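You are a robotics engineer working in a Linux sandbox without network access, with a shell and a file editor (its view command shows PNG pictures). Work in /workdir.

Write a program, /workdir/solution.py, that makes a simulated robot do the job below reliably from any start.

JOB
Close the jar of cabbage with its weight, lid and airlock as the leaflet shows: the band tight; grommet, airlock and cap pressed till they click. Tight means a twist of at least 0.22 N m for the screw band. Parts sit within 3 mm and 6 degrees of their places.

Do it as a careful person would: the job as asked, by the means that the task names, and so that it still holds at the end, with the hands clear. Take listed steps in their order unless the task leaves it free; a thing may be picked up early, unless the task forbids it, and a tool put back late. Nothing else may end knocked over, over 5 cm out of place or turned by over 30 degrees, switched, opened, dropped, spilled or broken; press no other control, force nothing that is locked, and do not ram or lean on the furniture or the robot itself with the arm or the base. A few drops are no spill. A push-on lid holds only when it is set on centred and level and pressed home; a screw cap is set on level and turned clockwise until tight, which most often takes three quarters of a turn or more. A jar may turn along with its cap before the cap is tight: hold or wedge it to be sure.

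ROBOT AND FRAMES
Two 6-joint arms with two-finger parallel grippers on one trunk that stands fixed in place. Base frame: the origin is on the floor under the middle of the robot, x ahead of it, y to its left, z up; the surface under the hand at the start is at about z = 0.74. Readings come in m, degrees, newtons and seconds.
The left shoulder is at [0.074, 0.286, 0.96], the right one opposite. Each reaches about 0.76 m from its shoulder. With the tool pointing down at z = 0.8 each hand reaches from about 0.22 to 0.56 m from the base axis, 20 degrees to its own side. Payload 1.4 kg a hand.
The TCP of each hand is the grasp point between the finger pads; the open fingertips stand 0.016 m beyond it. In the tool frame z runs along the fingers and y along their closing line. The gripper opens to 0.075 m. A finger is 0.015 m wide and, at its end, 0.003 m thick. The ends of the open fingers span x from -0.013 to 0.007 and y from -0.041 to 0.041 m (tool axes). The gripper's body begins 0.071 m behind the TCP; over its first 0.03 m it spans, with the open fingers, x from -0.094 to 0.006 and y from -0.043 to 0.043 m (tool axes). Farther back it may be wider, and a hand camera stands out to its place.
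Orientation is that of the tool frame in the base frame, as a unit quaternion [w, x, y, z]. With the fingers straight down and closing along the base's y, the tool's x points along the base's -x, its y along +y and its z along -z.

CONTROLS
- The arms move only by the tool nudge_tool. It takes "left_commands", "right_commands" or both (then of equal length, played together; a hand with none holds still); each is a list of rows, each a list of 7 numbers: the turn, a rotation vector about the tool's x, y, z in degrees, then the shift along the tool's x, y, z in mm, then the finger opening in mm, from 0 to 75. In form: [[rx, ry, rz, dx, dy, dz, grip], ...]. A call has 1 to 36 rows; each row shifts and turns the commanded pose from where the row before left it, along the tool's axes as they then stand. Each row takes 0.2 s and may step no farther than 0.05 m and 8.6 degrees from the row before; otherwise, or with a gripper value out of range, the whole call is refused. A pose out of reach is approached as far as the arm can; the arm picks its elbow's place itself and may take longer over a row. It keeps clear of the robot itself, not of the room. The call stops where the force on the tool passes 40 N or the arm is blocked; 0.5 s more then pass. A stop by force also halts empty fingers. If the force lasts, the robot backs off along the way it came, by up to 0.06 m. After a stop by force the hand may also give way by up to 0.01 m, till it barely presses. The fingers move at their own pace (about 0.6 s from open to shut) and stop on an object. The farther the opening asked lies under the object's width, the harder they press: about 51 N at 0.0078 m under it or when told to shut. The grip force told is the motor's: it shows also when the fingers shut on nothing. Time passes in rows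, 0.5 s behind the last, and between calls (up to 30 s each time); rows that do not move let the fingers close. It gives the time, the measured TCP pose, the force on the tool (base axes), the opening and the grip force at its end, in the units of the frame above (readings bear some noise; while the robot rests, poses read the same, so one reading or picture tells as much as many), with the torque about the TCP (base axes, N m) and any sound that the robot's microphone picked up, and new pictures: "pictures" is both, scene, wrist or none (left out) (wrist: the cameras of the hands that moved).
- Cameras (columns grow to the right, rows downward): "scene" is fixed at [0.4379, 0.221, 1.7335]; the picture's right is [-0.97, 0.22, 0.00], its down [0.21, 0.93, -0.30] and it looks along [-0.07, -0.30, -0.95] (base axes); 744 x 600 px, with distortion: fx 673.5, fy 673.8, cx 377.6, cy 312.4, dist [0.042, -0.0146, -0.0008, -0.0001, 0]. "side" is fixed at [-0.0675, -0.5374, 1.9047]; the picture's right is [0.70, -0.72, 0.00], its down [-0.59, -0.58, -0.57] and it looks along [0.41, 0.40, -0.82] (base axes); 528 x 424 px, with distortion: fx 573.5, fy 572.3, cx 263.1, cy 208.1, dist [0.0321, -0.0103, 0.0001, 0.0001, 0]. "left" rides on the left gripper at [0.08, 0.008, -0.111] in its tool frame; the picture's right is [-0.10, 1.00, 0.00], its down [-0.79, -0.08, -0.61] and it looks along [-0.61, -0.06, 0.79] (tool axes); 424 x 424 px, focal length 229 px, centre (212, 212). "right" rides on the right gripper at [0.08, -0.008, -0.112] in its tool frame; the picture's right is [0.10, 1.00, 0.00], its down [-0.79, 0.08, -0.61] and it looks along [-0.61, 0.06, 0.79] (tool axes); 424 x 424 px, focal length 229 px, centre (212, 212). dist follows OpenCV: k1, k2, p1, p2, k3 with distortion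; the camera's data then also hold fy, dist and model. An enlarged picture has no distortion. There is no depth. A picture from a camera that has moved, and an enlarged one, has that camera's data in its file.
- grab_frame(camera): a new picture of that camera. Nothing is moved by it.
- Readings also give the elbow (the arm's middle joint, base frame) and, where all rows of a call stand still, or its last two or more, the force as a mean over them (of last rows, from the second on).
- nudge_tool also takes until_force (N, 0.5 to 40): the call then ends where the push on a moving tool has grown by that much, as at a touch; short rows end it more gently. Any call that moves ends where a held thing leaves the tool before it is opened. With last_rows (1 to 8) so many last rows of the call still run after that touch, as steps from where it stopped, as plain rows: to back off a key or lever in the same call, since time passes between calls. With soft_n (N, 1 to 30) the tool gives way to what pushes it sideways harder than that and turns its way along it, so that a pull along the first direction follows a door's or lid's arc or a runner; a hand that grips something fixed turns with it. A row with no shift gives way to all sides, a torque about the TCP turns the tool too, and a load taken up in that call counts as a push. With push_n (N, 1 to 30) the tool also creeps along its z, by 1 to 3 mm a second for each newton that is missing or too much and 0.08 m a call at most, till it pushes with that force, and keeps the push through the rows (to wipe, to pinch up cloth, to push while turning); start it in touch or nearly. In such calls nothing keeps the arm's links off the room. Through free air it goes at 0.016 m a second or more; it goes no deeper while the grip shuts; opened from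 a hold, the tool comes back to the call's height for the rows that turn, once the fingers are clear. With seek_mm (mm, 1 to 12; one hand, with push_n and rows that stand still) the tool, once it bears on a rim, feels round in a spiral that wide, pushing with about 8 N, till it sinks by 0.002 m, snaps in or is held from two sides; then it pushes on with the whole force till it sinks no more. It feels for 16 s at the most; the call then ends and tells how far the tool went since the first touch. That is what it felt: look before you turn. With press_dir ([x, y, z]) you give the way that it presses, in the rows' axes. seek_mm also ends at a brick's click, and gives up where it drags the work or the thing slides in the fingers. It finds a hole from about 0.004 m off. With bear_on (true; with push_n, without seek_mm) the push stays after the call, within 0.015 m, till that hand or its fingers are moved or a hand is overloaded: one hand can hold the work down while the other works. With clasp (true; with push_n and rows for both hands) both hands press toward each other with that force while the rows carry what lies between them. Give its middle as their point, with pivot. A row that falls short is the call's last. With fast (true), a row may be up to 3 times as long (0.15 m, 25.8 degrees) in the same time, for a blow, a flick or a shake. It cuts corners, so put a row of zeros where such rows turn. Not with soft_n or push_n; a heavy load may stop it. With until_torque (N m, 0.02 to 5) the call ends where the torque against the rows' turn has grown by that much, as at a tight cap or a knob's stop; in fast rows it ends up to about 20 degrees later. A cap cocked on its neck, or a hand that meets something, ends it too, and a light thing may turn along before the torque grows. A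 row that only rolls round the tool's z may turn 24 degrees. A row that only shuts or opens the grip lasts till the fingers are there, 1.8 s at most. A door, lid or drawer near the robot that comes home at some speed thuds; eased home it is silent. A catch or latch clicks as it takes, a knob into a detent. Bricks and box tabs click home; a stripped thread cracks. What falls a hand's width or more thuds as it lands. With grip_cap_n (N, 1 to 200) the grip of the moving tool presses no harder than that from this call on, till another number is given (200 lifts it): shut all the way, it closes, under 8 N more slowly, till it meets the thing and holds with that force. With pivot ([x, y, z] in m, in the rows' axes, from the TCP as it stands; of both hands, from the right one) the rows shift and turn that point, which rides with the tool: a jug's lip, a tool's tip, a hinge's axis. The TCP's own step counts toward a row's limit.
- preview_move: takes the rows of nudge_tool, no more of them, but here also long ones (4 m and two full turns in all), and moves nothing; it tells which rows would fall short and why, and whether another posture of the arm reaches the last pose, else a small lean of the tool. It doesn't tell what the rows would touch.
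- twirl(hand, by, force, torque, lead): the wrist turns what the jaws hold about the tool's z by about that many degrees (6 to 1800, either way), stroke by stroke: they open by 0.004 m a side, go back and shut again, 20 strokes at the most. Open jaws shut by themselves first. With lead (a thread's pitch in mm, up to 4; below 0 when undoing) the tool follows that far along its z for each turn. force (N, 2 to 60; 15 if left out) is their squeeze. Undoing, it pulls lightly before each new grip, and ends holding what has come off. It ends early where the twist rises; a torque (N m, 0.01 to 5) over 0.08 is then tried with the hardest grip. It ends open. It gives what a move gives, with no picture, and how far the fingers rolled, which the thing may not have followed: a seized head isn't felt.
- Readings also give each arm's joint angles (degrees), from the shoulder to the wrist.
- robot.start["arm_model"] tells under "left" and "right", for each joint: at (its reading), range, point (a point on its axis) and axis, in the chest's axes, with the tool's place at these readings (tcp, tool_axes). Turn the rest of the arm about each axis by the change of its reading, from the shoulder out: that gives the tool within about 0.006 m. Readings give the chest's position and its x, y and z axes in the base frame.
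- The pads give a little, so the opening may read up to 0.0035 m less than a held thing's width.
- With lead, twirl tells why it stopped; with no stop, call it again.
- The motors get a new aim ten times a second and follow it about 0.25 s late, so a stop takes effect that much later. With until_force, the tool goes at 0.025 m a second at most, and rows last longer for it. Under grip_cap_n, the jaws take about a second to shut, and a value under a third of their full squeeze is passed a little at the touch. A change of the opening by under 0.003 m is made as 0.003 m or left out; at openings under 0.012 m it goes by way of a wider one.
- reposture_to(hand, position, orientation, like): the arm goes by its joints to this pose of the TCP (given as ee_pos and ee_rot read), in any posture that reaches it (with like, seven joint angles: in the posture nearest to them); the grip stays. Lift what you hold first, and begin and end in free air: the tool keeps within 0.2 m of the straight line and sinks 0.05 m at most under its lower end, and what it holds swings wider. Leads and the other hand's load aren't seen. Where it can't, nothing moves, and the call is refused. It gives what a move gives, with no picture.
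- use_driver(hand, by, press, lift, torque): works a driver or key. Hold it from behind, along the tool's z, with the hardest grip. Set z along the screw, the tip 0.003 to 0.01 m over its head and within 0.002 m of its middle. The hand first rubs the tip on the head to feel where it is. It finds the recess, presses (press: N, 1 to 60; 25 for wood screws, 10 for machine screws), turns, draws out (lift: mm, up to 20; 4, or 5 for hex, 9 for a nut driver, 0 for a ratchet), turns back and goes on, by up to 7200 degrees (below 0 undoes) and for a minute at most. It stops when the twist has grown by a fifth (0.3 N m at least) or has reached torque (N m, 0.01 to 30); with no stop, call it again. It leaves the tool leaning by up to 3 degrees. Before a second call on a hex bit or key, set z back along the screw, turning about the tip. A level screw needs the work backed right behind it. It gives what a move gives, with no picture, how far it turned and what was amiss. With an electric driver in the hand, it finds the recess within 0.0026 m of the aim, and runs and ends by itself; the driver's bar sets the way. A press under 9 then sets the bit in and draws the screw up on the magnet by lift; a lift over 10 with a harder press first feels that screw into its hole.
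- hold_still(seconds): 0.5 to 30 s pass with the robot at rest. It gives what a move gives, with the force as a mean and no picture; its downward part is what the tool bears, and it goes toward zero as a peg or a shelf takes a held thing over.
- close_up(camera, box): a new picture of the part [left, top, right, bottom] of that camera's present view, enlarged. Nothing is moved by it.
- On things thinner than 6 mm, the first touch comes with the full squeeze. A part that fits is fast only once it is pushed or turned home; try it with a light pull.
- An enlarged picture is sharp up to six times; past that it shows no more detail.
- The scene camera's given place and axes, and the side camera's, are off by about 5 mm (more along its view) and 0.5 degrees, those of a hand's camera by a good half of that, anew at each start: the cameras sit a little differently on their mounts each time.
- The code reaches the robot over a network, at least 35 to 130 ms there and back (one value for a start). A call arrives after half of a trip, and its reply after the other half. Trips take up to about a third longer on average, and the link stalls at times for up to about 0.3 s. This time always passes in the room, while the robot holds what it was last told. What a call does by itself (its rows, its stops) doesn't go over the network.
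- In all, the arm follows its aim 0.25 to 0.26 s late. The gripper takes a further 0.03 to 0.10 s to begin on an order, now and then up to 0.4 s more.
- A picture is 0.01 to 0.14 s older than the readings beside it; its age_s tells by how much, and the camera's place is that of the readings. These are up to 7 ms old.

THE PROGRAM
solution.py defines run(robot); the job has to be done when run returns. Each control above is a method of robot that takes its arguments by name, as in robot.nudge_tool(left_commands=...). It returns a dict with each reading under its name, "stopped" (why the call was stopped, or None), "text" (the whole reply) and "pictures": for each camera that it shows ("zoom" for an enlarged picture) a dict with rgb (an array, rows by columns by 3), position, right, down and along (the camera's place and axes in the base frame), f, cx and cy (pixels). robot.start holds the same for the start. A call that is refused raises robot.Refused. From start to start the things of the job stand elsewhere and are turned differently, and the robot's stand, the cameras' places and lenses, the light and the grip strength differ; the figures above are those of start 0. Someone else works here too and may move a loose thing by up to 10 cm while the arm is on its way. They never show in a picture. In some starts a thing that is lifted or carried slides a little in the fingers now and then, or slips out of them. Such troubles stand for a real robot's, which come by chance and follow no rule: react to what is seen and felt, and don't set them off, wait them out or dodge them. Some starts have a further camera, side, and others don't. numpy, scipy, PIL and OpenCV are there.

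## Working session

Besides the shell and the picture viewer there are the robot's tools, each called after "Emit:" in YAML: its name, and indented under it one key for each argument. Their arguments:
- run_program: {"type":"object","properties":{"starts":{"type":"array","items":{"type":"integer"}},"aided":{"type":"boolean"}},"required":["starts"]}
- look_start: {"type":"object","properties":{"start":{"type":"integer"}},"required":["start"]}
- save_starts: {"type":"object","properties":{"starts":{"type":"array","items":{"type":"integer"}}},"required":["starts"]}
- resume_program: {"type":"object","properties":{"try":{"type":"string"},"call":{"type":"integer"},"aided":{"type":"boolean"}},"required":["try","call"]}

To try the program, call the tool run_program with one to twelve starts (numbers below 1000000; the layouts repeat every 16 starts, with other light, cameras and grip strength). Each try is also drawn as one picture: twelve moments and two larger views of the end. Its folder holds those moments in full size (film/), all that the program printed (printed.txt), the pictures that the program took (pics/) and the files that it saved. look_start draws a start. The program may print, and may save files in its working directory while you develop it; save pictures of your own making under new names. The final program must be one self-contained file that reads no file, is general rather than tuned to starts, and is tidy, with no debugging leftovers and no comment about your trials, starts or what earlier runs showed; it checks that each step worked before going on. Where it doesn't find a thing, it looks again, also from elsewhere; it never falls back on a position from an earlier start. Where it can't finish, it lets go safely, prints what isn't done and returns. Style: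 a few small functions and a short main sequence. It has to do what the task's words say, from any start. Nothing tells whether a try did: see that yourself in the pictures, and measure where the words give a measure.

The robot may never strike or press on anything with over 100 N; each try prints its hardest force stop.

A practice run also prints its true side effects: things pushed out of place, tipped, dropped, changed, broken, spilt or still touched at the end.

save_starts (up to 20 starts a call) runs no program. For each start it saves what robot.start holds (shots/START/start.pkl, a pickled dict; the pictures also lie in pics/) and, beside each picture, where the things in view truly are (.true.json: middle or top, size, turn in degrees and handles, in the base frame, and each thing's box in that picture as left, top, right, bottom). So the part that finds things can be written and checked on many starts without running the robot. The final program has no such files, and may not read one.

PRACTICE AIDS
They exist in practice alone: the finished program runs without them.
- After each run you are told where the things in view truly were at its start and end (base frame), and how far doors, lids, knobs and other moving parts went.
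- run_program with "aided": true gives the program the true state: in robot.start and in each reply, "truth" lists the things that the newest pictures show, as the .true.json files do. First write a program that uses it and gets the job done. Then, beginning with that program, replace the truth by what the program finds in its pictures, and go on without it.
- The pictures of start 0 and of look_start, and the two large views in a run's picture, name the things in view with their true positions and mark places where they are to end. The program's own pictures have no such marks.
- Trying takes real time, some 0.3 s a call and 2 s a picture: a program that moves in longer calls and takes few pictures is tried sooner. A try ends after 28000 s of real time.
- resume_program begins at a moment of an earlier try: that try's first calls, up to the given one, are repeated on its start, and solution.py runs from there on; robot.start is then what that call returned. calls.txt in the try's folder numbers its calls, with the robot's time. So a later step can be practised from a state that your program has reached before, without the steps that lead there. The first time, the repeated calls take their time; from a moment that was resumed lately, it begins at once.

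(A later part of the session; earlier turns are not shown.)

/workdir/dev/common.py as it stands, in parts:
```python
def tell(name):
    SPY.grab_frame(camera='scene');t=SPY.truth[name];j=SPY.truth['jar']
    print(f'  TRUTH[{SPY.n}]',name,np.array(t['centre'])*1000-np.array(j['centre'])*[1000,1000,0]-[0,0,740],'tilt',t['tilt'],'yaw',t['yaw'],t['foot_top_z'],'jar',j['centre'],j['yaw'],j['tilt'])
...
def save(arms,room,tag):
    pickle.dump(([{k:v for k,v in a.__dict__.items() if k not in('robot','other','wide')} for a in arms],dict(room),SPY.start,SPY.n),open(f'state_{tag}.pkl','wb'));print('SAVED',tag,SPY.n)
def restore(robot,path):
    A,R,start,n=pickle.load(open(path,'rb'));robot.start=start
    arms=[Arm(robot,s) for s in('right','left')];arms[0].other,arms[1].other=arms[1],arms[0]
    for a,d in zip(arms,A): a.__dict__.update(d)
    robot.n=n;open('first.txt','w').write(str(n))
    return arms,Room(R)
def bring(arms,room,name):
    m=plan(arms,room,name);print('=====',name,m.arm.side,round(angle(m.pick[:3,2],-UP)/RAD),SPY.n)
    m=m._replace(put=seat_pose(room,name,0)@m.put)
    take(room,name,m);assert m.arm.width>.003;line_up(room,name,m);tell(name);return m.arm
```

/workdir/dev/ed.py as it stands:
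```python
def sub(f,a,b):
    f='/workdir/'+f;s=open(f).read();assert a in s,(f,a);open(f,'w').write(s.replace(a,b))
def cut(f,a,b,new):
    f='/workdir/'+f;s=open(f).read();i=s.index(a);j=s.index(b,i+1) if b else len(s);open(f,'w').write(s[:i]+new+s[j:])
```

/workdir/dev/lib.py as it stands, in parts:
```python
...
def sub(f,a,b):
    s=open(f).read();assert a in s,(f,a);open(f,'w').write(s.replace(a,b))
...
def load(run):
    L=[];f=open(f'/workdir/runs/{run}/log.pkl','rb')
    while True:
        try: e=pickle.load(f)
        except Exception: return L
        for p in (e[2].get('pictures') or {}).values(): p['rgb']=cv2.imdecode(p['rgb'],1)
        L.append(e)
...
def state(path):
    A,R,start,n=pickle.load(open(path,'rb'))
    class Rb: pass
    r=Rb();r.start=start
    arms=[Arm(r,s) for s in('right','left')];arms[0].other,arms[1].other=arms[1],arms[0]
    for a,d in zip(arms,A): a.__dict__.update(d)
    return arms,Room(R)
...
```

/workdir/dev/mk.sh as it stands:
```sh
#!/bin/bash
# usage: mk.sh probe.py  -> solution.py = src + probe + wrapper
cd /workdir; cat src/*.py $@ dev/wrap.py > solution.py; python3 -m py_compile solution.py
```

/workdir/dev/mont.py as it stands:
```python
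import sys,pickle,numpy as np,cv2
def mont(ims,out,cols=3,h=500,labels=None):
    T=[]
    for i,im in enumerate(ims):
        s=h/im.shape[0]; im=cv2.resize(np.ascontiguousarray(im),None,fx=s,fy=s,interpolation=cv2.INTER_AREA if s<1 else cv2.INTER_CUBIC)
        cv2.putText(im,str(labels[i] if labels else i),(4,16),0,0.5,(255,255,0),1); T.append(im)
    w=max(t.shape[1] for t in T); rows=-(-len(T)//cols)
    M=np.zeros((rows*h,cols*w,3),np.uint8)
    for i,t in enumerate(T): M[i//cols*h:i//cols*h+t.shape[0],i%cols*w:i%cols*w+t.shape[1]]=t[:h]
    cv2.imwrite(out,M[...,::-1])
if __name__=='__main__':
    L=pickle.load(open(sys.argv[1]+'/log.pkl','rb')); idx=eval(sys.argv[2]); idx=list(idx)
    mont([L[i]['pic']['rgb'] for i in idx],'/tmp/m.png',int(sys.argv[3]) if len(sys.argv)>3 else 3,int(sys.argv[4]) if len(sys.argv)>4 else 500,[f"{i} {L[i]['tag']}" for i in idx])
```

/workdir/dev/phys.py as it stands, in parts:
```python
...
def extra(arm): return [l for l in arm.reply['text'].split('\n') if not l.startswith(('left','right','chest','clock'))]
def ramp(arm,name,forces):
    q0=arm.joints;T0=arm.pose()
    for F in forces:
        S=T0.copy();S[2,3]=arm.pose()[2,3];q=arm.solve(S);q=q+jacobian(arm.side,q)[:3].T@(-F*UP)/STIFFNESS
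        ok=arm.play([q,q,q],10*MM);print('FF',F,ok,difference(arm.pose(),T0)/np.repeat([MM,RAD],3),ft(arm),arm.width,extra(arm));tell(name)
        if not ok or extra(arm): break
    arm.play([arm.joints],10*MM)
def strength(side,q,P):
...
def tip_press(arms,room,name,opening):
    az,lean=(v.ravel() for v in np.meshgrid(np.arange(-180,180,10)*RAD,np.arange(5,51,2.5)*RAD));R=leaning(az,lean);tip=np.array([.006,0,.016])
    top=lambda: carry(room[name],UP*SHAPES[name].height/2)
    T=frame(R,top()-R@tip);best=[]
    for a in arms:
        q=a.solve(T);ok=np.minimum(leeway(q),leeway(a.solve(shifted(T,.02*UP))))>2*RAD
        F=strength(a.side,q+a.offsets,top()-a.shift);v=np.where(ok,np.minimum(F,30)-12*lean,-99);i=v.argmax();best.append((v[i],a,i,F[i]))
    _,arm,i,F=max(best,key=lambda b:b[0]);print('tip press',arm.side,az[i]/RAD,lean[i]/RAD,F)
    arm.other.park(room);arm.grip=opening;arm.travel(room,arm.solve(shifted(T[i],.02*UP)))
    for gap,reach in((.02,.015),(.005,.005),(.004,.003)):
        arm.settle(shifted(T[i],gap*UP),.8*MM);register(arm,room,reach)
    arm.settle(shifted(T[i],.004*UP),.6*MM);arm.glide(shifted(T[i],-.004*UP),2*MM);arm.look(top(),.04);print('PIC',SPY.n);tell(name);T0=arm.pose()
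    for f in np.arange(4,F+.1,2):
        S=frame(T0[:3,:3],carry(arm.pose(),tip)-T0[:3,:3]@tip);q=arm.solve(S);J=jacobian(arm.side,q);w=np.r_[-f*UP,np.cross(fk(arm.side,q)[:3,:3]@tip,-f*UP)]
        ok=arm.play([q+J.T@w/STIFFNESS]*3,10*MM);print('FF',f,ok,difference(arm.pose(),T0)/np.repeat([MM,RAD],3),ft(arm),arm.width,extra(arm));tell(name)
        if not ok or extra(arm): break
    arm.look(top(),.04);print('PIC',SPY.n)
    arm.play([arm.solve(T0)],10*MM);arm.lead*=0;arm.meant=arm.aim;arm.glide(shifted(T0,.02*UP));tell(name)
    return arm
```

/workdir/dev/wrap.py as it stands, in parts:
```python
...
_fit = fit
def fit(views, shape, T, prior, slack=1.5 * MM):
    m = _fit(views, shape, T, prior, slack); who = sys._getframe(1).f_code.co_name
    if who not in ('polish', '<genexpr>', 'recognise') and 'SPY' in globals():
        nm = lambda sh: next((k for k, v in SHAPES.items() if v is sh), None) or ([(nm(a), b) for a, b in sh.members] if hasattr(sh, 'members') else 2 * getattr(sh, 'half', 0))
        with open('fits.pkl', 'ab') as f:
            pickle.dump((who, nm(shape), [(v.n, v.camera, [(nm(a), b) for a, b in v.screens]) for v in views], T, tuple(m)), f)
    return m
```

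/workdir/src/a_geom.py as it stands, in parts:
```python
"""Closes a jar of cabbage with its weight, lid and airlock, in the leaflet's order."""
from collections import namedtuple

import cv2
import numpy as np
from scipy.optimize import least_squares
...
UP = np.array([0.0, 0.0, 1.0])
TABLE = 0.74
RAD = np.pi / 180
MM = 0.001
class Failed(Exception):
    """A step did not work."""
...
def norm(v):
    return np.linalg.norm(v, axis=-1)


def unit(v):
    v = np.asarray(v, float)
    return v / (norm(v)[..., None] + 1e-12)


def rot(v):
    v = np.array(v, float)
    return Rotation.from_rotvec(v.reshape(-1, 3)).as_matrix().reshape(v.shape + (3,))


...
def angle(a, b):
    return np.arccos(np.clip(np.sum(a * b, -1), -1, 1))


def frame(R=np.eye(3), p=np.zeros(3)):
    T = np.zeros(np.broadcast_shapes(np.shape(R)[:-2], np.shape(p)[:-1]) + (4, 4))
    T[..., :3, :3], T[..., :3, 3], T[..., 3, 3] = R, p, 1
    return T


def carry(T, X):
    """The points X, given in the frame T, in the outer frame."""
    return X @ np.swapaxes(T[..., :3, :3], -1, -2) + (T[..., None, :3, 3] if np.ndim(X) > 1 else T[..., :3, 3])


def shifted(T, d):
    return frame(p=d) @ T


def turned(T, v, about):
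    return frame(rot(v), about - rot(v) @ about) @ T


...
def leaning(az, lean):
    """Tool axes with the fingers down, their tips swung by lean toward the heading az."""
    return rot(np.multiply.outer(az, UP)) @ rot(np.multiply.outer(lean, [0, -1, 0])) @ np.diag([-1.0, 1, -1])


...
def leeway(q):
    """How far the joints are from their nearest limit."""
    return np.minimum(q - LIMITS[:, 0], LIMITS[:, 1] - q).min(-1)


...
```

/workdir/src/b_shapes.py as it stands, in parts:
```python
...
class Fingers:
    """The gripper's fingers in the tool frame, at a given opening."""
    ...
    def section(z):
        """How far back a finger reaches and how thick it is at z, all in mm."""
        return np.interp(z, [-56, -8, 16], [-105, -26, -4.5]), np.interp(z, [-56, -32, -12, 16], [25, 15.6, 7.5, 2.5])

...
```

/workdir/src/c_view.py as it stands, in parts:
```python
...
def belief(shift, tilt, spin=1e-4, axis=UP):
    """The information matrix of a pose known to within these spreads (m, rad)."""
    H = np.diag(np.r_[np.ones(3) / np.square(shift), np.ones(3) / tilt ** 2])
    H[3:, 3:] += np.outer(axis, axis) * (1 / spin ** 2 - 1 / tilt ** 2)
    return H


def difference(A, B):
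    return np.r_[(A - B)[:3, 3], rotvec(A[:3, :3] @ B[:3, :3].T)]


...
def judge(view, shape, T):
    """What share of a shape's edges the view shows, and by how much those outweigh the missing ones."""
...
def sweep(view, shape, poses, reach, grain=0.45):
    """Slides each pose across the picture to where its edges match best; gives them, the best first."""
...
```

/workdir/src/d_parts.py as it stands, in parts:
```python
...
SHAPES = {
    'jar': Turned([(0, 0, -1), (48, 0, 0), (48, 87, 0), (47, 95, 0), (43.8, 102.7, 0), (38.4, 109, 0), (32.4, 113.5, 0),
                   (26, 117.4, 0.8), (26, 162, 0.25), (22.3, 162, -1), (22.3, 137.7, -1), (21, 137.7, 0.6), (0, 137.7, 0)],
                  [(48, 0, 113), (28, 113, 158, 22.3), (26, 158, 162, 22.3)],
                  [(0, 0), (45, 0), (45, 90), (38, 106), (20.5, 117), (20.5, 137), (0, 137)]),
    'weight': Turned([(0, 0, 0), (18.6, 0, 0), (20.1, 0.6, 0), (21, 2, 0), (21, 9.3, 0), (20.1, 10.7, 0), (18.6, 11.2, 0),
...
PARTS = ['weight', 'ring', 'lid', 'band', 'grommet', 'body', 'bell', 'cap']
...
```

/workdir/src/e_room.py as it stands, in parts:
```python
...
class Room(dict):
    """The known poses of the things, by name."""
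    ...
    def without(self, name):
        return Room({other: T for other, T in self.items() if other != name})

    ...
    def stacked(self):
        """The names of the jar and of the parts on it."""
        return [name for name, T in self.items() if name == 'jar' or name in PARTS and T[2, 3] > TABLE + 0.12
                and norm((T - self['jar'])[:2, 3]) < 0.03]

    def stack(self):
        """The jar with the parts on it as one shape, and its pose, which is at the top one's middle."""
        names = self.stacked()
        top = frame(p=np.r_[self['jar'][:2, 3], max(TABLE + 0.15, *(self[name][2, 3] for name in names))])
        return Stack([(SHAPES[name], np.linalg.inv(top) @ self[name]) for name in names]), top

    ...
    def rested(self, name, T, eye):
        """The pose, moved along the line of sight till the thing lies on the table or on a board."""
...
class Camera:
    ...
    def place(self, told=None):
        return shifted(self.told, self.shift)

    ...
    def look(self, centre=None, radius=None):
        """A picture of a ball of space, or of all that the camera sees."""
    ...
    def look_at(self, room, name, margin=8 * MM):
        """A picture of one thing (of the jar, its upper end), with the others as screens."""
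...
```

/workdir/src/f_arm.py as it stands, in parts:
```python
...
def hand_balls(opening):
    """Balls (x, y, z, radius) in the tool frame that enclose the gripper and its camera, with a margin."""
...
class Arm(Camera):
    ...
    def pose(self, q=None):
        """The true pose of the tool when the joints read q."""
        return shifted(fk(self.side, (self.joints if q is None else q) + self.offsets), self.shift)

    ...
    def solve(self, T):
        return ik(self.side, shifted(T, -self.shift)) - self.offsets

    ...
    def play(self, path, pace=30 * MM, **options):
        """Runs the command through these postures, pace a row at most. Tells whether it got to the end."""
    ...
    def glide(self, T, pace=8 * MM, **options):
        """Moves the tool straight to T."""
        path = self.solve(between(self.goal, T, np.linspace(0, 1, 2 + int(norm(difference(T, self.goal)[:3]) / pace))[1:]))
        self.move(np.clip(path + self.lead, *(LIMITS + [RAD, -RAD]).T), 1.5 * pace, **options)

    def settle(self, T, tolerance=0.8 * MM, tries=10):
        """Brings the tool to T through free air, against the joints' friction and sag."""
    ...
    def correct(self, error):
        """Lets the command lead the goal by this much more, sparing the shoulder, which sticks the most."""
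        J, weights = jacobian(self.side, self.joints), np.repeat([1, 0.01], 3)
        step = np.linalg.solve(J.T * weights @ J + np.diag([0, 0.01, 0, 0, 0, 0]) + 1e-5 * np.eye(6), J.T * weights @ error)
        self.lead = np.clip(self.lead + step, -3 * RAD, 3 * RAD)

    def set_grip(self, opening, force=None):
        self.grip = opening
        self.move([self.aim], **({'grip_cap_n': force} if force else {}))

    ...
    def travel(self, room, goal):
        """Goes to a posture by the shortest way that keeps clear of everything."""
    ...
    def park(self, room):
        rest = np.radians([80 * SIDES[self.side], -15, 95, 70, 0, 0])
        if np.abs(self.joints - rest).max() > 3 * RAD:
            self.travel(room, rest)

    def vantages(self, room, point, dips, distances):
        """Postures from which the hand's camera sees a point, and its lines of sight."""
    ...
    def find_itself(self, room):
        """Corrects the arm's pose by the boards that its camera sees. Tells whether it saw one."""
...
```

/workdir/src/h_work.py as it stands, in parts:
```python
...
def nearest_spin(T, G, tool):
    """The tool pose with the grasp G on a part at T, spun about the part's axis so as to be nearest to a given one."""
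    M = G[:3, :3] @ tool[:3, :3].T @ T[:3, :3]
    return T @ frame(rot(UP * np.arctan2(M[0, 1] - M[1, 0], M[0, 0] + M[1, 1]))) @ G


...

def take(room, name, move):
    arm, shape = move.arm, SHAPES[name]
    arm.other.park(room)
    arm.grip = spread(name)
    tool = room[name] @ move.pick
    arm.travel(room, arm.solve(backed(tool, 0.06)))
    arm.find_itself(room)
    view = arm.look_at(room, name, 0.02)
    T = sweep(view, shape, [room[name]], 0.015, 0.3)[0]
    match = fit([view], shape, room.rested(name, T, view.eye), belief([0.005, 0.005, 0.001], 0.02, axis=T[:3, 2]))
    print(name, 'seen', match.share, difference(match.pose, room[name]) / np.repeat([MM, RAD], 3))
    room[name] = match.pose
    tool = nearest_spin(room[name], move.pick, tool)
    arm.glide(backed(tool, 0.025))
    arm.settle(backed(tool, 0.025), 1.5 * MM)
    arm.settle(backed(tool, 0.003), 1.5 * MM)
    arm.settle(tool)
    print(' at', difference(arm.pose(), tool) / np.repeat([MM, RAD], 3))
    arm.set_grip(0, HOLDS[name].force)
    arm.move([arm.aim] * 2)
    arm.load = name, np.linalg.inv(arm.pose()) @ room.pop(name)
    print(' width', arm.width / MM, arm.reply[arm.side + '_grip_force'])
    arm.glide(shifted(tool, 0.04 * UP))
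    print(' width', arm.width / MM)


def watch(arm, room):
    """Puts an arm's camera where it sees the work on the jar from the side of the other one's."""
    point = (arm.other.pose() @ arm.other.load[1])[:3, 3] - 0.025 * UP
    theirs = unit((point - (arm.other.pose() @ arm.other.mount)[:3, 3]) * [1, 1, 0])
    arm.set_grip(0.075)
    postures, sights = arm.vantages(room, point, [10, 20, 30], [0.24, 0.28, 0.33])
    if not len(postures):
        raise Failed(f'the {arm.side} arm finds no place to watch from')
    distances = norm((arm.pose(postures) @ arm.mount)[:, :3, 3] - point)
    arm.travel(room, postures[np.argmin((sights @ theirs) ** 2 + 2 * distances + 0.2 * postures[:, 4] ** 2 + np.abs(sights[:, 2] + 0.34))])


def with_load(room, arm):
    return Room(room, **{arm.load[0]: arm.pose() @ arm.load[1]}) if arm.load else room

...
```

```bash
cd /workdir; cat dev/p7.py dev/p8.py dev/p9.py; grep -v TRUTH runs/020_start10/out.txt | tail -30; tail -32 runs/023_start10/out.txt
```

```text
def ft(arm): return np.r_[arm.reply[arm.side+'_force'],arm.reply[arm.side+'_ft_torque']]
def run(robot):
    arms,room=restore(robot,'/workdir/runs/015_start10/state_turned.pkl');arm=arms[1];name='band'
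    arm.other.park(with_load(room,arm))
    c=seat_pose(room,name,150)[:3,3];T0=arm.pose();T0[:2,3]+=(c-(T0@arm.load[1])[:3,3])[:2]
    A=np.arange(-150,151,5);q=arm.solve(np.array([turned(T0,UP*a*RAD,c) for a in A]));ok=(leeway(q)>6*RAD)&(arm.clearance(room,q,.075)>0);print(A[ok])
    lo,hi=A[ok].min()+10,A[ok].max()-10;now=0
    for stroke in range(5):
        z=arm.pose()[2,3];T0[2,3]=z
        arm.move([arm.joints]);arm.set_grip(.075)
        arm.move([arm.solve(turned(T0,UP*a*RAD,c)) for a in np.linspace(now,hi,20)]);arm.settle(turned(T0,UP*hi*RAD,c));arm.set_grip(0,25);tell(name)
        for a in np.arange(hi-30,lo-1,-30):
            Q=[]
            for b in np.linspace(a+25,a,6):
                S=turned(T0,UP*b*RAD,c);S[2,3]=arm.pose()[2,3];q=arm.solve(S);Q.append(q+jacobian(arm.side,q)[:3].T@(-4*UP)/STIFFNESS)
            y=SPY.truth['jar']['yaw']
            arm.move(Q);now=a;print(a,difference(arm.pose(),S)/np.repeat([MM,RAD],3),ft(arm),arm.width,arm.reply['text'].count('\n'));tell(name)
            if abs(SPY.truth['jar']['yaw']-24)>10 or abs(difference(arm.pose(),S)[5])>6*RAD: save(arms,room,'tight');print(arm.reply['text']);return
        save(arms,room,f's{stroke}')
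def ft(arm): return np.r_[arm.reply[arm.side+'_force'],arm.reply[arm.side+'_ft_torque']]
def run(robot):
    arms,room=restore(robot,'/workdir/runs/016_start10/state_s4.pkl');arm=arms[1];name='band'
    c=seat_pose(room,name,150)[:3,3];T0=arm.pose()
    A=np.arange(-150,151,5);q=arm.solve(np.array([turned(T0,UP*a*RAD,c) for a in A]));ok=(leeway(q)>6*RAD)&(arm.clearance(room,q,.075)>0);print(A[ok])
    lo,hi=A[ok].min()+5,A[ok].max()-10;now=0;y0=24
    for stroke in range(3):
        z=arm.pose()[2,3];T0[2,3]=z
        arm.move([arm.joints]);arm.set_grip(.075)
        arm.move([arm.solve(turned(T0,UP*a*RAD,c)) for a in np.linspace(now,hi,20)]);arm.settle(turned(T0,UP*hi*RAD,c));arm.set_grip(0,40);tell(name)
        save(arms,room,f's{stroke}')
        for a in np.arange(hi-5,lo-1,-5):
            S=turned(T0,UP*a*RAD,c);S[2,3]=arm.pose()[2,3];q=arm.solve(S)
            ok=arm.play([q+jacobian(arm.side,q)[:3].T@(-4*UP)/STIFFNESS],pictures='none');now=a;print(a,ok,difference(arm.pose(),S)/np.repeat([MM,RAD],3),ft(arm),arm.width,[l for l in arm.reply['text'].split('\n') if not l.startswith(('left','right','chest','clock'))]);tell(name)
            if abs(SPY.truth['jar']['yaw']-y0)>6 or abs(difference(arm.pose(),S)[5])>12*RAD: save(arms,room,'tight');return
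def ft(arm): return np.r_[arm.reply[arm.side+'_force'],arm.reply[arm.side+'_ft_torque']]
def extra(arm): return [l for l in arm.reply['text'].split('\n') if not l.startswith(('left','right','chest','clock'))]
def run(robot):
    arms,room=restore(robot,'/workdir/runs/017_start10/state_tight.pkl');arm=arms[1];h=arms[0];name='band'
    room[name]=seat_pose(room,name,150)
    c=room[name][:3,3];T0=arm.pose();q0=arm.joints
    arm.move([arm.joints]);arm.set_grip(.075);T0=turned(T0,UP*60*RAD,c);arm.glide(T0);arm.settle(T0);arm.set_grip(0,200);a=0;print(arm.reply['left_grip_force'],arm.width)
    for F in (0,8,16,20):
        for k in range(8):
            a-=1.5 if k<6 else 3
            S=turned(T0,UP*a*RAD,c);S[2,3]=arm.pose()[2,3];q=arm.solve(S);q=q+jacobian(arm.side,q)[:3].T@(-F*UP)/STIFFNESS
            ok=arm.play([q,q,q],10*MM);tau=np.linalg.solve(jacobian(arm.side,arm.joints).T,STIFFNESS*(arm.joints-q))
            print('FF',F,a,ok,difference(arm.pose(),turned(T0,UP*a*RAD,c))/np.repeat([MM,RAD],3),ft(arm),tau,extra(arm));tell(name)
            if not ok: return
FF 0 -6.0 True [-2.01  0.6   0.6   0.38  0.13  1.17] [-0.1  -0.6   1.   -0.08 -0.03  0.1 ] [ 0.8  -1.97  0.92  0.49  0.36  0.37] []
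FF 0 -7.5 True [-1.39  0.35  0.51  0.45  0.02  1.04] [ 1.3  -2.3   2.6   0.25  0.16  0.13] [ 4.1  -4.43  2.11  1.08  1.21  0.51] []
FF 0 -9.0 True [-1.67  0.51  0.52  0.5   0.03  1.03] [ 1.1  -2.    0.8   0.13  0.05  0.17] [ 2.31 -3.16  1.48  0.79  0.74  0.42] []
FF 0 -12.0 True [-1.72  0.73  0.45  0.45 -0.07  1.21] [ 1.9  -1.7   1.9  -0.03  0.06  0.13] [-4.05  1.48 -1.05 -0.31 -0.97  0.14] []
FF 0 -15.0 True [-0.26  1.54  0.79  0.33  0.04  1.15] [ 1.    0.1   2.2  -0.22 -0.15  0.07] [ 4.43 -3.73  2.16  0.94  1.26  0.43] []
FF 8 -16.5 True [-1.66  1.62 -0.7   0.34  0.05  1.36] [-0.2  -0.4   8.1   0.16  0.02  0.25] [-10.07   6.26   4.16  -1.48  -2.62  -0.12] []
FF 8 -18.0 True [-1.67  1.37 -0.69  0.32  0.05  2.39] [ 0.1  -1.5  10.8   0.06 -0.07  0.31] [-1.94 -0.28  7.97  0.07 -0.35  0.45] []
FF 8 -19.5 True [-1.79  1.35 -0.68  0.31 -0.09  2.01] [ 0.6  -2.    9.    0.09  0.04  0.24] [-8.99  4.85  5.21 -1.15 -2.27  0.09] []
FF 8 -21.0 True [-1.76  1.52 -0.76  0.29 -0.22  2.33] [ 0.1  -0.5   9.8  -0.07  0.    0.26] [-13.38   7.77   3.54  -1.86  -3.44  -0.01] []
FF 8 -22.5 True [-1.46  1.79 -0.75  0.3  -0.12  1.96] [-2.    0.4   7.    0.07 -0.01  0.25] [-10.33   5.99   4.65  -1.43  -2.64   0.04] []
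FF 8 -24.0 True [-1.53  1.55 -0.84  0.29 -0.13  2.29] [-1.7   0.8   7.   -0.21 -0.16  0.22] [-9.96  5.42  4.82 -1.31 -2.53  0.13] []
FF 8 -27.0 True [-1.18  1.18 -0.92  0.27  0.05  2.45] [-1.8  -0.6   8.    0.01 -0.13  0.23] [-1.02 -0.86  8.18  0.2  -0.14  0.48] []
FF 8 -30.0 True [-0.45  1.74 -0.89  0.26 -0.01  2.38] [-0.2  -0.6   7.6  -0.04 -0.13  0.3 ] [-1.49 -0.14  7.9   0.04 -0.3   0.42] []
FF 16 -31.5 True [-1.01  1.61 -2.39  0.32  0.07  3.06] [ 0.5  -0.6  16.1   0.07 -0.04  0.39] [-3.55  0.7  14.81 -0.23 -0.85  0.5 ] []
FF 16 -33.0 True [-0.69  2.09 -2.48  0.33  0.03  3.25] [ 0.8  -1.2  16.2   0.16 -0.02  0.4 ] [-1.42 -0.66 16.06  0.13 -0.25  0.59] []
FF 16 -34.5 True [-0.7   2.58 -2.77  0.31 -0.02  2.97] [ 0.   -1.   17.1   0.14 -0.05  0.41] [-6.78  3.29 13.98 -0.83 -1.7   0.38] []
FF 16 -36.0 True [-0.79  2.47 -2.86  0.28 -0.18  3.14] [-0.5   1.   16.3  -0.07 -0.19  0.39] [-11.84   6.41  12.22  -1.61  -3.03   0.31] []
FF 16 -37.5 True [-1.17  2.15 -2.74  0.23 -0.09  3.21] [-2.5   0.3  15.8   0.09 -0.07  0.44] [-11.31   5.89  12.54  -1.5   -2.86   0.37] []
FF 16 -39.0 True [-0.78  2.55 -2.74  0.33  0.16  2.67] [-1.7  -0.2  16.2   0.08 -0.14  0.41] [-2.64  0.71 15.57 -0.18 -0.6   0.43] []
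FF 16 -42.0 True [-0.86  2.23 -2.61  0.17 -0.14  3.  ] [ 1.4  -1.   16.7   0.14  0.05  0.39] [-13.79   7.64  11.55  -1.96  -3.53   0.33] []
FF 16 -45.0 True [-0.72  2.31 -2.8   0.33  0.03  2.98] [-2.1   0.5  16.2   0.05 -0.16  0.36] [-7.34  3.39 13.79 -0.89 -1.84  0.45] []
FF 20 -46.5 True [-1.48  2.49 -3.8   0.41  0.2   3.74] [-0.1  -0.4  20.8  -0.02 -0.09  0.47] [-8.67  3.74 17.27 -1.03 -2.17  0.58] []
FF 20 -48.0 True [-1.19  3.2  -3.7   0.49  0.31  3.18] [-1.7   0.7  19.9   0.12 -0.13  0.43] [-3.19  0.83 19.54 -0.23 -0.72  0.53] []
FF 20 -49.5 True [-1.16  2.79 -3.7   0.56  0.22  3.59] [-1.9   0.8  19.7   0.01 -0.07  0.49] [-3.45  0.48 19.44 -0.17 -0.79  0.62] []
FF 20 -51.0 True [-1.25  2.59 -3.9   0.55  0.14  3.73] [-1.2   0.9  19.1  -0.14 -0.08  0.5 ] [-6.75  2.34 18.22 -0.66 -1.65  0.63] []
FF 20 -52.5 True [-1.23  2.89 -4.28  0.48  0.2   3.84] [ 0.8  -0.8  20.9  -0.03 -0.02  0.49] [-8.38  3.51 17.57 -0.97 -2.09  0.64] []
FF 20 -54.0 True [-0.73  3.02 -3.86  0.34  0.14  3.44] [-1.4  -0.6  20.2  -0.11 -0.07  0.44] [-8.88  4.28 17.52 -1.15 -2.21  0.57] []
FF 20 -57.0 True [-0.52  2.84 -3.84  0.31  0.06  3.3 ] [-0.3   0.6  20.4  -0.04 -0.24  0.49] [-11.37   5.79  16.43  -1.56  -2.88   0.57] []
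FF 20 -60.0 True [ 0.01  2.87 -4.02  0.16 -0.08  3.48] [-1.2   1.2  20.2  -0.13 -0.08  0.46] [-16.71   9.02  14.39  -2.44  -4.29   0.64] []
calls 452 cpu 1
   lower 19.0 [ 0.53 -0.23  2.15] [-0.2, 0.6, 0.7]
   lower 17.0 [-0.27  0.44 -1.27] [0.4, 0.1, 1.0]
   lower 15.0 [-0.38  0.33  0.29] [1.0, 0.0, 1.1]
   lower 13.0 [ 0.51 -0.37  2.4 ] [-1.4, 1.1, -0.6]
  TRUTH[458] grommet [  2.   0. 185.] tilt 0 yaw -72.0 [0.916, 0.934] jar [0.49, 0.031, 0.821] 14.0 0
SAVED low 458
FF 2 True [-1.85  1.03 -2.71  0.29  0.4  -0.07] [ 1.   -1.    1.6   0.03  0.03 -0.01] 0.0189 []
  TRUTH[461] grommet [  0.   1. 182.] tilt 0 yaw -72.0 [0.913, 0.93] jar [0.49, 0.031, 0.821] 14.0 0
FF 4 True [-1.53  0.99 -6.61  0.22  0.54 -0.1 ] [ 2.5  -0.8   6.5  -0.01  0.03  0.  ] 0.0189 []
  TRUTH[463] grommet [  0.   1. 179.] tilt 0 yaw -72.0 [0.91, 0.927] jar [0.49, 0.031, 0.821] 14.0 0
FF 6 True [-1.97  0.7  -7.15 -0.04  0.14 -0.14] [ 1.2   0.1   8.    0.   -0.01 -0.02] 0.0189 []
  TRUTH[465] grommet [  1.   1. 179.] tilt 1 yaw -72.0 [0.91, 0.927] jar [0.49, 0.031, 0.821] 14.0 0
FF 8 True [-1.87  0.81 -7.56  0.    0.27 -0.1 ] [-1.6   1.2   5.9   0.02 -0.02 -0.04] 0.0189 []
  TRUTH[467] grommet [  1.   1. 179.] tilt 0 yaw -72.0 [0.91, 0.927] jar [0.49, 0.031, 0.821] 14.0 0
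FF 10 True [-2.09  0.71 -8.15 -0.04  0.14 -0.14] [ 0.6  -0.4  11.8  -0.05 -0.02  0.01] 0.0189 []
  TRUTH[469] grommet [  1.   0. 179.] tilt 1 yaw -72.0 [0.91, 0.927] jar [0.49, 0.031, 0.821] 14.0 0
FF 12 True [-2.27  0.8  -8.55 -0.06  0.31  0.25] [-0.8  -0.5  12.4   0.   -0.01 -0.02] 0.0189 []
  TRUTH[471] grommet [  1.   0. 179.] tilt 1 yaw -71.0 [0.91, 0.927] jar [0.49, 0.031, 0.821] 14.0 0
FF 14 True [-2.48  0.71 -9.09  0.18  0.58  0.15] [-1.    1.9  13.5  -0.08 -0.06 -0.01] 0.0189 []
  TRUTH[473] grommet [  1.   0. 179.] tilt 1 yaw -71.0 [0.91, 0.927] jar [0.49, 0.031, 0.821] 14.0 0
FF 16 True [-2.69  1.12 -9.47  0.08  0.62  0.13] [ 0.1   0.8  16.5  -0.08 -0.06  0.  ] 0.0189 []
  TRUTH[475] grommet [  1.   0. 179.] tilt 1 yaw -71.0 [0.91, 0.927] jar [0.49, 0.031, 0.821] 14.0 0
FF 18 True [-3.61  1.22 -9.94  0.04  0.52  0.13] [-0.4   0.8  16.5  -0.03 -0.05 -0.01] 0.0189 []
  TRUTH[477] grommet [  1.   0. 179.] tilt 1 yaw -71.0 [0.91, 0.927] jar [0.49, 0.031, 0.821] 14.0 0
FF 20 True [ -4.34   1.84 -11.55   0.22   0.69   0.15] [-0.3   0.5  19.6   0.   -0.02  0.  ] 0.0189 ['heard: snap']
  TRUTH[479] grommet [  1.   1. 178.] tilt 0 yaw -71.0 [0.909, 0.926] jar [0.49, 0.031, 0.821] 14.0 0
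  register left 0.84 [ 0.5   0.19 -0.17 -0.28 -0.26 -0.  ]
  register right 0.77 [-0.19  0.27 -0.03  0.15 -0.12  0.  ]
  measure lid 0.55 [ 0.03  0.   -0.02  0.02  0.16  0.  ] off seat [0.45 0.47 4.21] tilt 0.4
  measure grommet 0.77 [ 0.02 -0.01  0.01  0.33  0.84  0.01] off seat [0.   0.04 8.14] tilt 0.3
SAVED pressed 482
calls 482 cpu 7
```

```bash
cd /workdir; cat > /tmp/a.py <<'E'
exec(open('/workdir/dev/lib.py').read())
L=load('023_start10')
for e in L[-6:]:
    if e[0]=='nudge_tool': print(e[2]['text']);print(list(e[2].keys()));break
print(L[-1][2].keys())
for e in L:
    if e[0]=='close_up': print(e[1],e[2]['pictures']['zoom']['rgb'].shape,e[2]['text']);break
E
python3 /tmp/a.py; cat runs/023_start10/printed.txt | head -20
```

```text
clock: 537.1
left_ee_pos: [0.4855, 0.0358, 0.9333]
left_ee_rot: [0.207, 0.336, 0.917, -0.053]
left_force: [-0.3, 0.5, 19.6]
left_mean force: [0.03, 0.95, 19.61]
left_ft_torque: [0.0, -0.02, 0.0]
left_width: 0.0189
left_grip_force: 52.8
left_joint angles: [32.2, 39.6, 0.0, 62.6, 53.2, 89.0, -7.8]
left_elbow: [0.219, 0.2, 1.1629]
right_ee_pos: [0.3775, -0.0911, 1.0148]
right_ee_rot: [0.358, -0.382, 0.833, 0.177]
right_force: [0.3, 0.6, -0.7]
right_mean force: [-0.16, -0.14, 0.13]
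right_ft_torque: [-0.03, 0.0, -0.03]
right_width: 0.0751
right_grip_force: 0.1
right_joint angles: [27.7, -6.4, 0.0, 112.4, 29.4, 73.2, -14.6]
right_elbow: [0.051, -0.3041, 1.2219]
left joints allow a turn about the tool's z of: [110.0, -130.0]
chest position: [-0.0002, -0.0, 0.9601]
chest axes: [[1.0, 0.0, 0.0003], [0.0, 1.0, 0.0], [-0.0003, 0.0, 1.0]]
heard: snap
['stopped', 'text', 'clock', 'left_ee_pos', 'left_ee_rot', 'left_force', 'left_mean force', 'left_ft_torque', 'left_width', 'left_grip_force', 'left_joint angles', 'left_elbow', 'right_ee_pos', 'right_ee_rot', 'right_force', 'right_mean force', 'right_ft_torque', 'right_width', 'right_grip_force', 'right_joint angles', 'right_elbow', "left joints allow a turn about the tool's z of", 'chest position', 'chest axes', 'heard', 'truth', 'pictures']
dict_keys(['stopped', 'text', '4.56 times; it has an f, cx and cy of its own', 'truth', 'pictures'])
{'camera': 'left', 'box': [113, 69, 302, 258]} (424, 424, 3) 2.24 times; it has an f, cx and cy of its own
```

```bash
cd /workdir; cat > src/g_plan.py <<'E'
# ---------------------------------------------------------------- choosing a grasp

# walls that the pads can meet (mm): from which height to which, how far off the axis their middle is, and how wide they are
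Wall = namedtuple('Wall', 'low high offset width')
WALLS = {'weight': [Wall(12, 21, 0, 14), Wall(1, 10, 0, 42)], 'ring': [Wall(5, 9, 22.5, 7), Wall(5, 9, -22.5, 7)],
         'lid': [Wall(7, 16, 0, 25), Wall(5, 7, 0, 52)], 'band': [Wall(0, 20, 0, 60)],
         'grommet': [Wall(8, 17, 0, 21), Wall(2, 8, 0, 14)], 'body': [Wall(20, 74, 0, 34)],
         'bell': [Wall(0, 31, 0, 22)], 'cap': [Wall(0, 12, 0, 41)]}
SQUEEZE = {'weight': 25, 'ring': 15, 'lid': 25, 'band': 25, 'grommet': 15, 'body': 15, 'bell': 10, 'cap': 15}  # N

# what a part sits on; the heights of its foot above that one's foot (mm): at the first touch, when let go, and when home
Seat = namedtuple('Seat', 'base touch release home')
SEATS = {'weight': Seat('jar', 162, 141, 137.7), 'ring': Seat('jar', 162, 159, 157), 'lid': Seat('ring', 9, 4, 4),
         'band': Seat('jar', 168, 154, 150), 'grommet': Seat('lid', 16, 10, 8), 'body': Seat('grommet', 17, 6, 3),
         'bell': Seat('body', 74, 50, 26), 'cap': Seat('body', 74, 68, 64)}

Grasps = namedtuple('Grasps', 'poses width opening merit')  # tool poses in a part's frame, by way of holding and by spin
Move = namedtuple('Move', 'value arm width opening pick put place')  # tool poses in the part's frame; where the part goes


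def mouth(room, name):
    return carry(room[name], UP * SHAPES[name].height / 2)


def seat_pose(room, name, height):
    """The pose of a part whose foot stands this many mm above the foot of its base."""
    base = SEATS[name].base
    return frame(p=mouth(room, base) + UP * (height * MM - SHAPES[base].height + SHAPES[name].height / 2))


def backed(T, distance):
    return shifted(T, -distance * T[..., :3, 2])


@cache
def grasps(name):
    """The ways to hold a part; their merit grows with the length of wall that lies well within the pads."""
    shape, ways = SHAPES[name], []
    for wall in WALLS[name]:
        opening = min(wall.width + (10 if wall.width < 15 else 14), 75) * MM
        balls, line = hand_balls(opening), np.arange(wall.low + 0.25, wall.high, 0.5)[:, None] * UP * MM - UP * shape.height / 2
        for lean, height, depth in product(np.arange(-144, 145, 6) * RAD, np.linspace(0.1, 0.9, 3 + len(line) // 40), (2, 4, 7, 12)):
            R = leaning(0.0, lean)
            G = frame(R, line[int(height * len(line))] + (R[:, 1] * wall.offset + R[:, 2] * (depth - 16)) * MM)
            x, _, z = carry(np.linalg.inv(G), line).T / MM
            cover = 0.5 * np.clip(np.min([7.5 - x, 16 - z, 0.7 * (x - Fingers.section(z)[0]) + 1.5], 0), 0, 4).sum()
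            if cover > 4 and min((shape.gap(carry(backed(G, d), balls[:, :3])) - balls[:, 3]).min() for d in (0, 0.01, 0.02)) > MM:
                ways.append((G, wall.width * MM, opening, 0.5 * np.log(min(cover, 60) / 20) - 0.8 * abs(lean - 15 * RAD)))
    G, width, opening, merit = map(np.array, zip(*ways))
    return Grasps(frame(rot(np.outer(np.arange(0, 360, 12) * RAD, UP))) @ G[:, None], width, opening, merit)


def rate(arms, room, name, T, wanted=True):
    """How well each arm can take a part at T or leave it there, by way and by spin; -inf where it can't."""
    ways, others = grasps(name), room.without(name)
    poses, values = T @ ways.poses, np.full((len(arms), *ways.poses.shape[:2]), -np.inf)
    for width, opening in set(zip(ways.width, ways.opening)):
        balls = hand_balls(opening)
        lowest = (poses[..., 2, :] @ np.c_[balls[:, :3], np.ones(len(balls))].T - balls[:, 3]).min(-1)
        tried = np.nonzero(((ways.width == width) & wanted)[:, None] & (lowest > TABLE) & (poses[..., 2, 2] < 0.2))
        tool = poses[tried]
        stops = np.array([tool, backed(tool, 0.025), backed(tool, 0.06), shifted(tool, 0.04 * UP)])
        postures = np.array([arm.solve(stops) for arm in arms])
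        free = leeway(postures).min(1)
        gap = np.where(free.max(0) > 2 * RAD, 3 * MM, 0)
        for stop, hand in zip([*stops, tool], [balls[::5], balls[::2], balls[::2], hand_balls(width)[::2], balls]):
            alive = gap > 0.5 * MM
            gap[alive] = np.minimum(gap[alive], (others.gap(carry(stop[alive], hand[:, :3])) - hand[:, 3]).min(-1))
        wrist = 0.5 * postures[:, 0, :, 4] ** 2 + 0.15 * postures[:, 0, :, 5] ** 2
        values[:, tried[0], tried[1]] = np.where((gap > 0.5 * MM) & (free > 2 * RAD),
                                                 0.3 * gap / MM + 3 * np.minimum(free, 0.15) - wrist, -np.inf)
    return values


def rate_seat(arms, room, name):
    """As rate; a grasp counts less the nearer the seat comes to the rim of the hand's picture."""
    seat = SEATS[name]
    below = np.linalg.inv(grasps(name).poses[:, 0] @ arms[0].mount) @ np.r_[0, 0, -SHAPES[name].height / 2 - 0.01, 1]
    aside = angle(unit(below[:, :3]), UP) / RAD
    return rate(arms, room, name, seat_pose(room, name, seat.release), aside < 34) - 0.06 * np.maximum(aside - 18, 0)[:, None]


def best_move(arms, name, here, there, place=None):
    ways = grasps(name)
    value = here.max(2) + there.max(2) + ways.merit
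    a, w = np.unravel_index(value.argmax(), value.shape)
    return Move(value[a, w], arms[a], ways.width[w], ways.opening[w],
                ways.poses[w, here[a, w].argmax()], ways.poses[w, there[a, w].argmax()], place)


def plan(arms, room, name):
    """The best way to take a part to its seat."""
    seat = rate_seat(arms, room, name)
    move = best_move(arms, name, rate(arms, room, name, room[name], seat.max((0, 2)) > -np.inf), seat)
    if move.value == -np.inf:
        raise Failed(f'no way to grasp the {name}')
    return move
E
python3 - <<'E'
exec(open('/workdir/dev/ed.py').read())
sub('src/a_geom.py','from collections import namedtuple\n','from collections import namedtuple\nfrom functools import cache\nfrom itertools import product\n')
E
cat > /tmp/a.py <<'E'
exec(open('/workdir/dev/lib.py').read())
arms,room=state('/workdir/runs/026_start10/state_over.pkl')
arms,room=state('/workdir/runs/023_start10/state_pressed.pkl');room['grommet']=seat_pose(room,'grommet',8)
for name in PARTS:
    t0=time.time();g=grasps(name);print(name,g.poses.shape,round(time.time()-t0,2))
for name in ['body','bell','cap']:
    t0=time.time();m=plan(arms,room,name);print(name,m.value,m.arm.side,round(np.arctan2(-m.pick[2,0],-m.pick[2,2])/RAD),m.pick[:3,3]/MM,round(time.time()-t0,2))
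    room[name]=seat_pose(room,name,SEATS[name].home)
E
python3 /tmp/a.py
```

```text
weight (649, 30, 4, 4) 0.27
ring (114, 30, 4, 4) 0.27
lid (556, 30, 4, 4) 0.32
band (784, 30, 4, 4) 0.13
grommet (931, 30, 4, 4) 0.27
body (980, 30, 4, 4) 0.29
bell (784, 30, 4, 4) 0.13
cap (588, 30, 4, 4) 0.1Traceback (most recent call last):
  File "/tmp/a.py", line 7, in <module>
    t0=time.time();m=plan(arms,room,name);print(name,m.value,m.arm.side,round(np.arctan2(-m.pick[2,0],-m.pick[2,2])/RAD),m.pick[:3,3]/MM,round(time.time()-t0,2))
                     ~~~~^^^^^^^^^^^^^^^^
  File "/workdir/src/g_plan.py", line 93, in plan
    seat = rate_seat(arms, room, name)
  File "/workdir/src/g_plan.py", line 80, in rate_seat
    return rate(arms, room, name, seat_pose(room, name, seat.release), aside < 34) - 0.06 * np.maximum(aside - 18, 0)[:, None]
           ~~~~^^^^^^^^^^^^^^^^^^^^^^^^^^^^^^^^^^^^^^^^^^^^^^^^^^^^^^^^^^^^^^^^^^^
  File "/workdir/src/g_plan.py", line 62, in rate
    stops = np.array([tool, backed(tool, 0.025), backed(tool, 0.06), shifted(tool, 0.04 * UP)])
                            ~~~~~~^^^^^^^^^^^^^
  File "/workdir/src/h_work.py", line 49, in backed
    return shifted(T, -distance * T[:3, 2])
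  File "/workdir/src/a_geom.py", line 58, in shifted
    return frame(p=d) @ T
           ~~~~~^^^^^
  File "/workdir/src/a_geom.py", line 48, in frame
    T[..., :3, :3], T[..., :3, 3], T[..., 3, 3] = R, p, 1
                    ~^^^^^^^^^^^^
ValueError: could not broadcast input array from shape (3,4) into shape (3,3)
```

```bash
cd /workdir; python3 - <<'E'
exec(open('/workdir/dev/ed.py').read())
cut('src/h_work.py','def backed(T','ZZZ' and None,'''def take(room, name, move):
    arm, shape = move.arm, SHAPES[name]
    arm.other.park(room)
    arm.grip = move.opening
    tool = room[name] @ move.pick
    arm.travel(room, arm.solve(backed(tool, 0.06)))
    arm.find_itself(room)
    view = arm.look_at(room, name, 0.02)
    T = sweep(view, shape, [room[name]], 0.015, 0.3)[0]
    room[name] = fit([view], shape, room.rested(name, T, view.eye), belief([0.005, 0.005, 0.001], 0.02, axis=T[:3, 2])).pose
    tool = nearest_spin(room[name], move.pick, tool)
    arm.settle(backed(tool, 0.025), 1.5 * MM)
    arm.settle(backed(tool, 0.003), 1.5 * MM)
    arm.settle(tool)
    arm.set_grip(max(move.width - 0.005, 0), SQUEEZE[name])
    arm.move([arm.aim] * 2)
    arm.load = name, np.linalg.inv(arm.pose()) @ room.pop(name)
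    arm.glide(shifted(tool, 0.04 * UP))


def with_load(room, arm):
    return Room(room, **{arm.load[0]: arm.pose() @ arm.load[1]}) if arm.load else room


def watch(arm, room, point):
    """Puts an arm's camera where it sees a point from the side of the other one's."""
    theirs = unit((point - arm.other.place()[:3, 3]) * [1, 1, 0])
    arm.grip = 0.075
    postures, sights = arm.vantages(room, point, [10, 20, 30], [0.24, 0.28, 0.33])
    if not len(postures):
        raise Failed(f'the {arm.side} arm finds no place to watch from')
    distances = norm((arm.pose(postures) @ arm.mount)[:, :3, 3] - point)
    arm.travel(room, postures[np.argmin((sights @ theirs) ** 2 + 2 * distances + 0.2 * postures[:, 4] ** 2 + np.abs(sights[:, 2] + 0.34))])


def register(arm, room, reach, top):
    """A picture of the jar from its neck up to the height top, by which the arm's position is corrected; or None."""
    (stack, T), low = room.stack(), TABLE + 0.125
    view = arm.look(np.r_[T[:2, 3], (low + top) / 2], max(0.055, (top - low) / 2 + 0.008))
    view.screens += [(SHAPES[a.load[0]], a.pose() @ a.load[1]) for a in (arm, arm.other) if a.load]
    tried = sweep(view, stack, [shifted(T, unit(T[:3, 3] - view.eye) * d * reach) for d in (-0.6, -0.3, 0, 0.3, 0.6)], reach, 0.3)
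    match = fit([view], stack, tried[0], belief(0.005, 0.01))
    if match.share > 0.55:
        arm.shift = arm.shift + (T - match.pose)[:3, 3]
        view.camera = arm.place()
        return view


def measure(views, room, name, reach, turns=(np.zeros(3),)):
    """The pose of a part on or over the jar that lies within reach of where it is thought to be."""
    shape, T = SHAPES[name], room[name]
    for view in views:
        view.screens = [s for s in view.screens if isinstance(s[0], Fingers)]
        view.screens += [(SHAPES[other], room[other]) for other in room.stacked() if other != name]
    if reach < 2 * MM:
        return fit(views, shape, T, belief([reach, reach, 0.3 * reach], 0.01, axis=T[:3, 2]), slack=MM)
    for view in views * 2:
        T = sweep(view, shape, [turned(T, turn, T[:3, 3]) for turn in turns], reach, 0.25)[0]
    T = fit(views, shape, T, belief(reach, 0.1, axis=T[:3, 2]), slack=2 * MM).pose
    return fit(views, shape, T, belief(reach, 0.1, axis=T[:3, 2]), slack=0.7 * MM)


def sight(arm, room, reach):
    """Measures where the held part is with respect to its seat."""
    name, base = arm.load[0], SEATS[arm.load[0]].base
    views = [register(a, room, reach, mouth(with_load(room, arm), name)[2]) for a in (arm, arm.other)]
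    if None in views:
        raise Failed('the jar is not where it was')
    if base != 'jar':
        room[base] = measure(views, with_load(room, arm), base, MM).pose
    match = measure(views, with_load(room, arm), name, reach, np.outer([0, -0.12, 0.12], arm.pose()[:3, 1]))
    if match.share < 0.45:
        raise Failed(f'the {name} is not seen in the fingers')
    arm.load = name, np.linalg.inv(arm.pose()) @ match.pose


def over(arm, room, height):
    """The tool pose at which the held part is upright over its seat, its foot at this height."""
    name, held = arm.load
    return nearest_spin(seat_pose(room, name, height), np.linalg.inv(held), arm.goal)


def line_up(room, name, move):
    arm, seat = move.arm, SEATS[name]
    T = seat_pose(room, name, seat.touch + 15)
    arm.travel(room, arm.solve(nearest_spin(T, np.linalg.inv(arm.load[1]), T @ move.put)))
    watch(arm.other, with_load(room, arm), mouth(room, seat.base))
    sight(arm, room, 0.018)
    arm.settle(over(arm, room, seat.touch + 10), 1.5 * MM)
    centre(arm, room)


def centre(arm, room):
    for _ in range(6):
        T = over(arm, room, SEATS[arm.load[0]].touch + 5)
        arm.settle(T, 0.7 * MM)
        sight(arm, room, 0.005)
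        error = difference(over(arm, room, 0), arm.pose())
        if norm(error[:2]) < 0.7 * MM and norm(error[3:5]) < 1.5 * RAD:
            return


def lower(arm, room, start, end):
    for height in np.linspace(start, end, 2 + int((start - end) / 2.5)):
        T = over(arm, room, height)
        arm.glide(T)
        arm.correct(0.6 * difference(T, arm.pose()) * [1, 1, height > SEATS[arm.load[0]].touch + 1, 0.5, 0.5, 0.5])


def let_go(arm, room, opening):
    name = arm.load[0]
    room[name], arm.load = arm.pose() @ arm.load[1], None
    arm.move([arm.joints + arm.lead], 10 * MM)
    arm.set_grip(opening)
    arm.glide(backed(arm.goal, 0.04))
''')
E
cat >> dev/wrap.py <<'E'
def _fmt(T0,T): return difference(T,T0)/np.repeat([MM,RAD],3)
def _trace(name,after):
    f=globals().get(name)
    if f is None: return
    def g(*a,**k):
        r=f(*a,**k)
        try: after(r,*a,**k)
        except Exception as e: print('trace error',name,repr(e))
        return r
    globals()[name]=g
_last={}
_fit2=fit
def fit(views,shape,T,prior,slack=1.5*MM):
    m=_fit2(views,shape,T,prior,slack,who=sys._getframe(1).f_code.co_name);_last.update(m=m,T=T,views=views,shape=shape);return m
_trace('register',lambda r,arm,room,*a:print(f'  [{SPY.n}] register',getattr(arm,'side','scene'),round(_last['m'].share,2),_fmt(_last['m'].pose,room.stack()[1])[:3]))
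_trace('measure',lambda m,views,room,name,*a:print('      measure',name,[round(float(judge(v,SHAPES[name],m.pose)[0]),2) for v in views],_fmt(room[name],m.pose)[:5],'off seat',(m.pose-seat_pose(room,name,0))[:3,3]/MM,'tilt',round(angle(m.pose[:3,2],UP)/RAD,1)))
_trace('take',lambda r,room,name,move:print(f'  [{SPY.n}] took',name,'seen',round(_last['m'].share,2),'width',round(move.arm.width/MM,1),move.arm.reply[move.arm.side+'_grip_force']))
_trace('lower',lambda r,arm,room,a,b:print(f'  [{SPY.n}] lowered to',b,_fmt(over(arm,room,b),arm.pose())[:3],arm.reply[arm.side+'_force']))
E
python3 - <<'E'
exec(open('/workdir/dev/ed.py').read())
sub('dev/wrap.py','''def fit(views, shape, T, prior, slack=1.5 * MM):
    m = _fit(views, shape, T, prior, slack); who = sys._getframe(1).f_code.co_name
''','''def fit(views, shape, T, prior, slack=1.5 * MM, who=None):
    m = _fit(views, shape, T, prior, slack)
''')
cut('dev/common.py','def bring(',None,'''def bring(arms,room,name):
    m=plan(arms,room,name);print('=====',name,m.arm.side,round(np.arctan2(-m.pick[2,0],-m.pick[2,2])/RAD),m.pick[:3,3]/MM,round(m.value,2),SPY.n)
    take(room,name,m);assert m.arm.width>.003;line_up(room,name,m);tell(name);return m
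''')
sub('dev/phys.py','register(arm,room,reach)','register(arm,room,reach,top()[2]+.02)')
sub('dev/phys.py',"        if not ok or extra(arm): break\n    arm.look","        if not ok or extra(arm) or arm.pose()[2,3]<T0[2,3]-.018: break\n    arm.look")
sub('dev/phys.py',"        if not ok or extra(arm): break\n    arm.play([arm.joints]","        if not ok or extra(arm) or arm.pose()[2,3]<T0[2,3]-.018: break\n    arm.play([arm.joints]")
E
cat > dev/p10.py <<'E'
def run(robot):
    arms,room=restore(robot,'/workdir/runs/023_start10/state_pressed.pkl');arm=arms[1]
    let_go(arm,room,.035);room['grommet']=seat_pose(room,'grommet',8);tell('grommet')
    name='body';s=SEATS[name];m=bring(arms,room,name);arm=m.arm;save(arms,room,'over');lower(arm,room,s.touch+3,s.touch-7);tell(name)
    ramp(arm,name,[2,3,4,5]);sight(arm,room,.005);save(arms,room,'low');let_go(arm,room,m.opening);tell(name);save(arms,room,'free')
    room[name]=measure([register(a,room,.005,1.01) for a in arms],room,name,.004).pose
    tip_press(arms,room,name,.0285);save(arms,room,'pressed')
E
python3 /tmp/a.py; dev/mk.sh dev/common.py dev/phys.py dev/p10.py
```

```text
weight (649, 30, 4, 4) 0.28
ring (114, 30, 4, 4) 0.27
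lid (556, 30, 4, 4) 0.34
band (784, 30, 4, 4) 0.14
grommet (931, 30, 4, 4) 0.28
body (980, 30, 4, 4) 0.3
bell (784, 30, 4, 4) 0.14
cap (588, 30, 4, 4) 0.1
body 2.0666745597410565 right 84 [-10.9   -4.85 -10.5 ] 1.95
bell 2.337953173950496 left 30 [-1.34  1.49 15.21] 1.5
cap 2.315786362631193 left 30 [-3.    5.2  15.09] 1.17
```

```bash
cd /workdir; sed -i 's/np.min(\[7.5 - x, 16 - z, 0.7/np.min([7.5 - x, 0.55 * (16 - z), 0.7/; s/if cover > 4 and/if cover > 2.5 and/' src/g_plan.py; python3 /tmp/a.py | tail -3; dev/mk.sh dev/common.py dev/phys.py dev/p10.py
```

```text
body 1.9320392444197514 right 84 [ -8.76  -1.86 -10.81] 1.96
bell 2.317563564341154 left 30 [-3.01  3.34 11.54] 1.51
cap 2.121225533209401 left 30 [-2.25  3.9  12.49] 1.18
```

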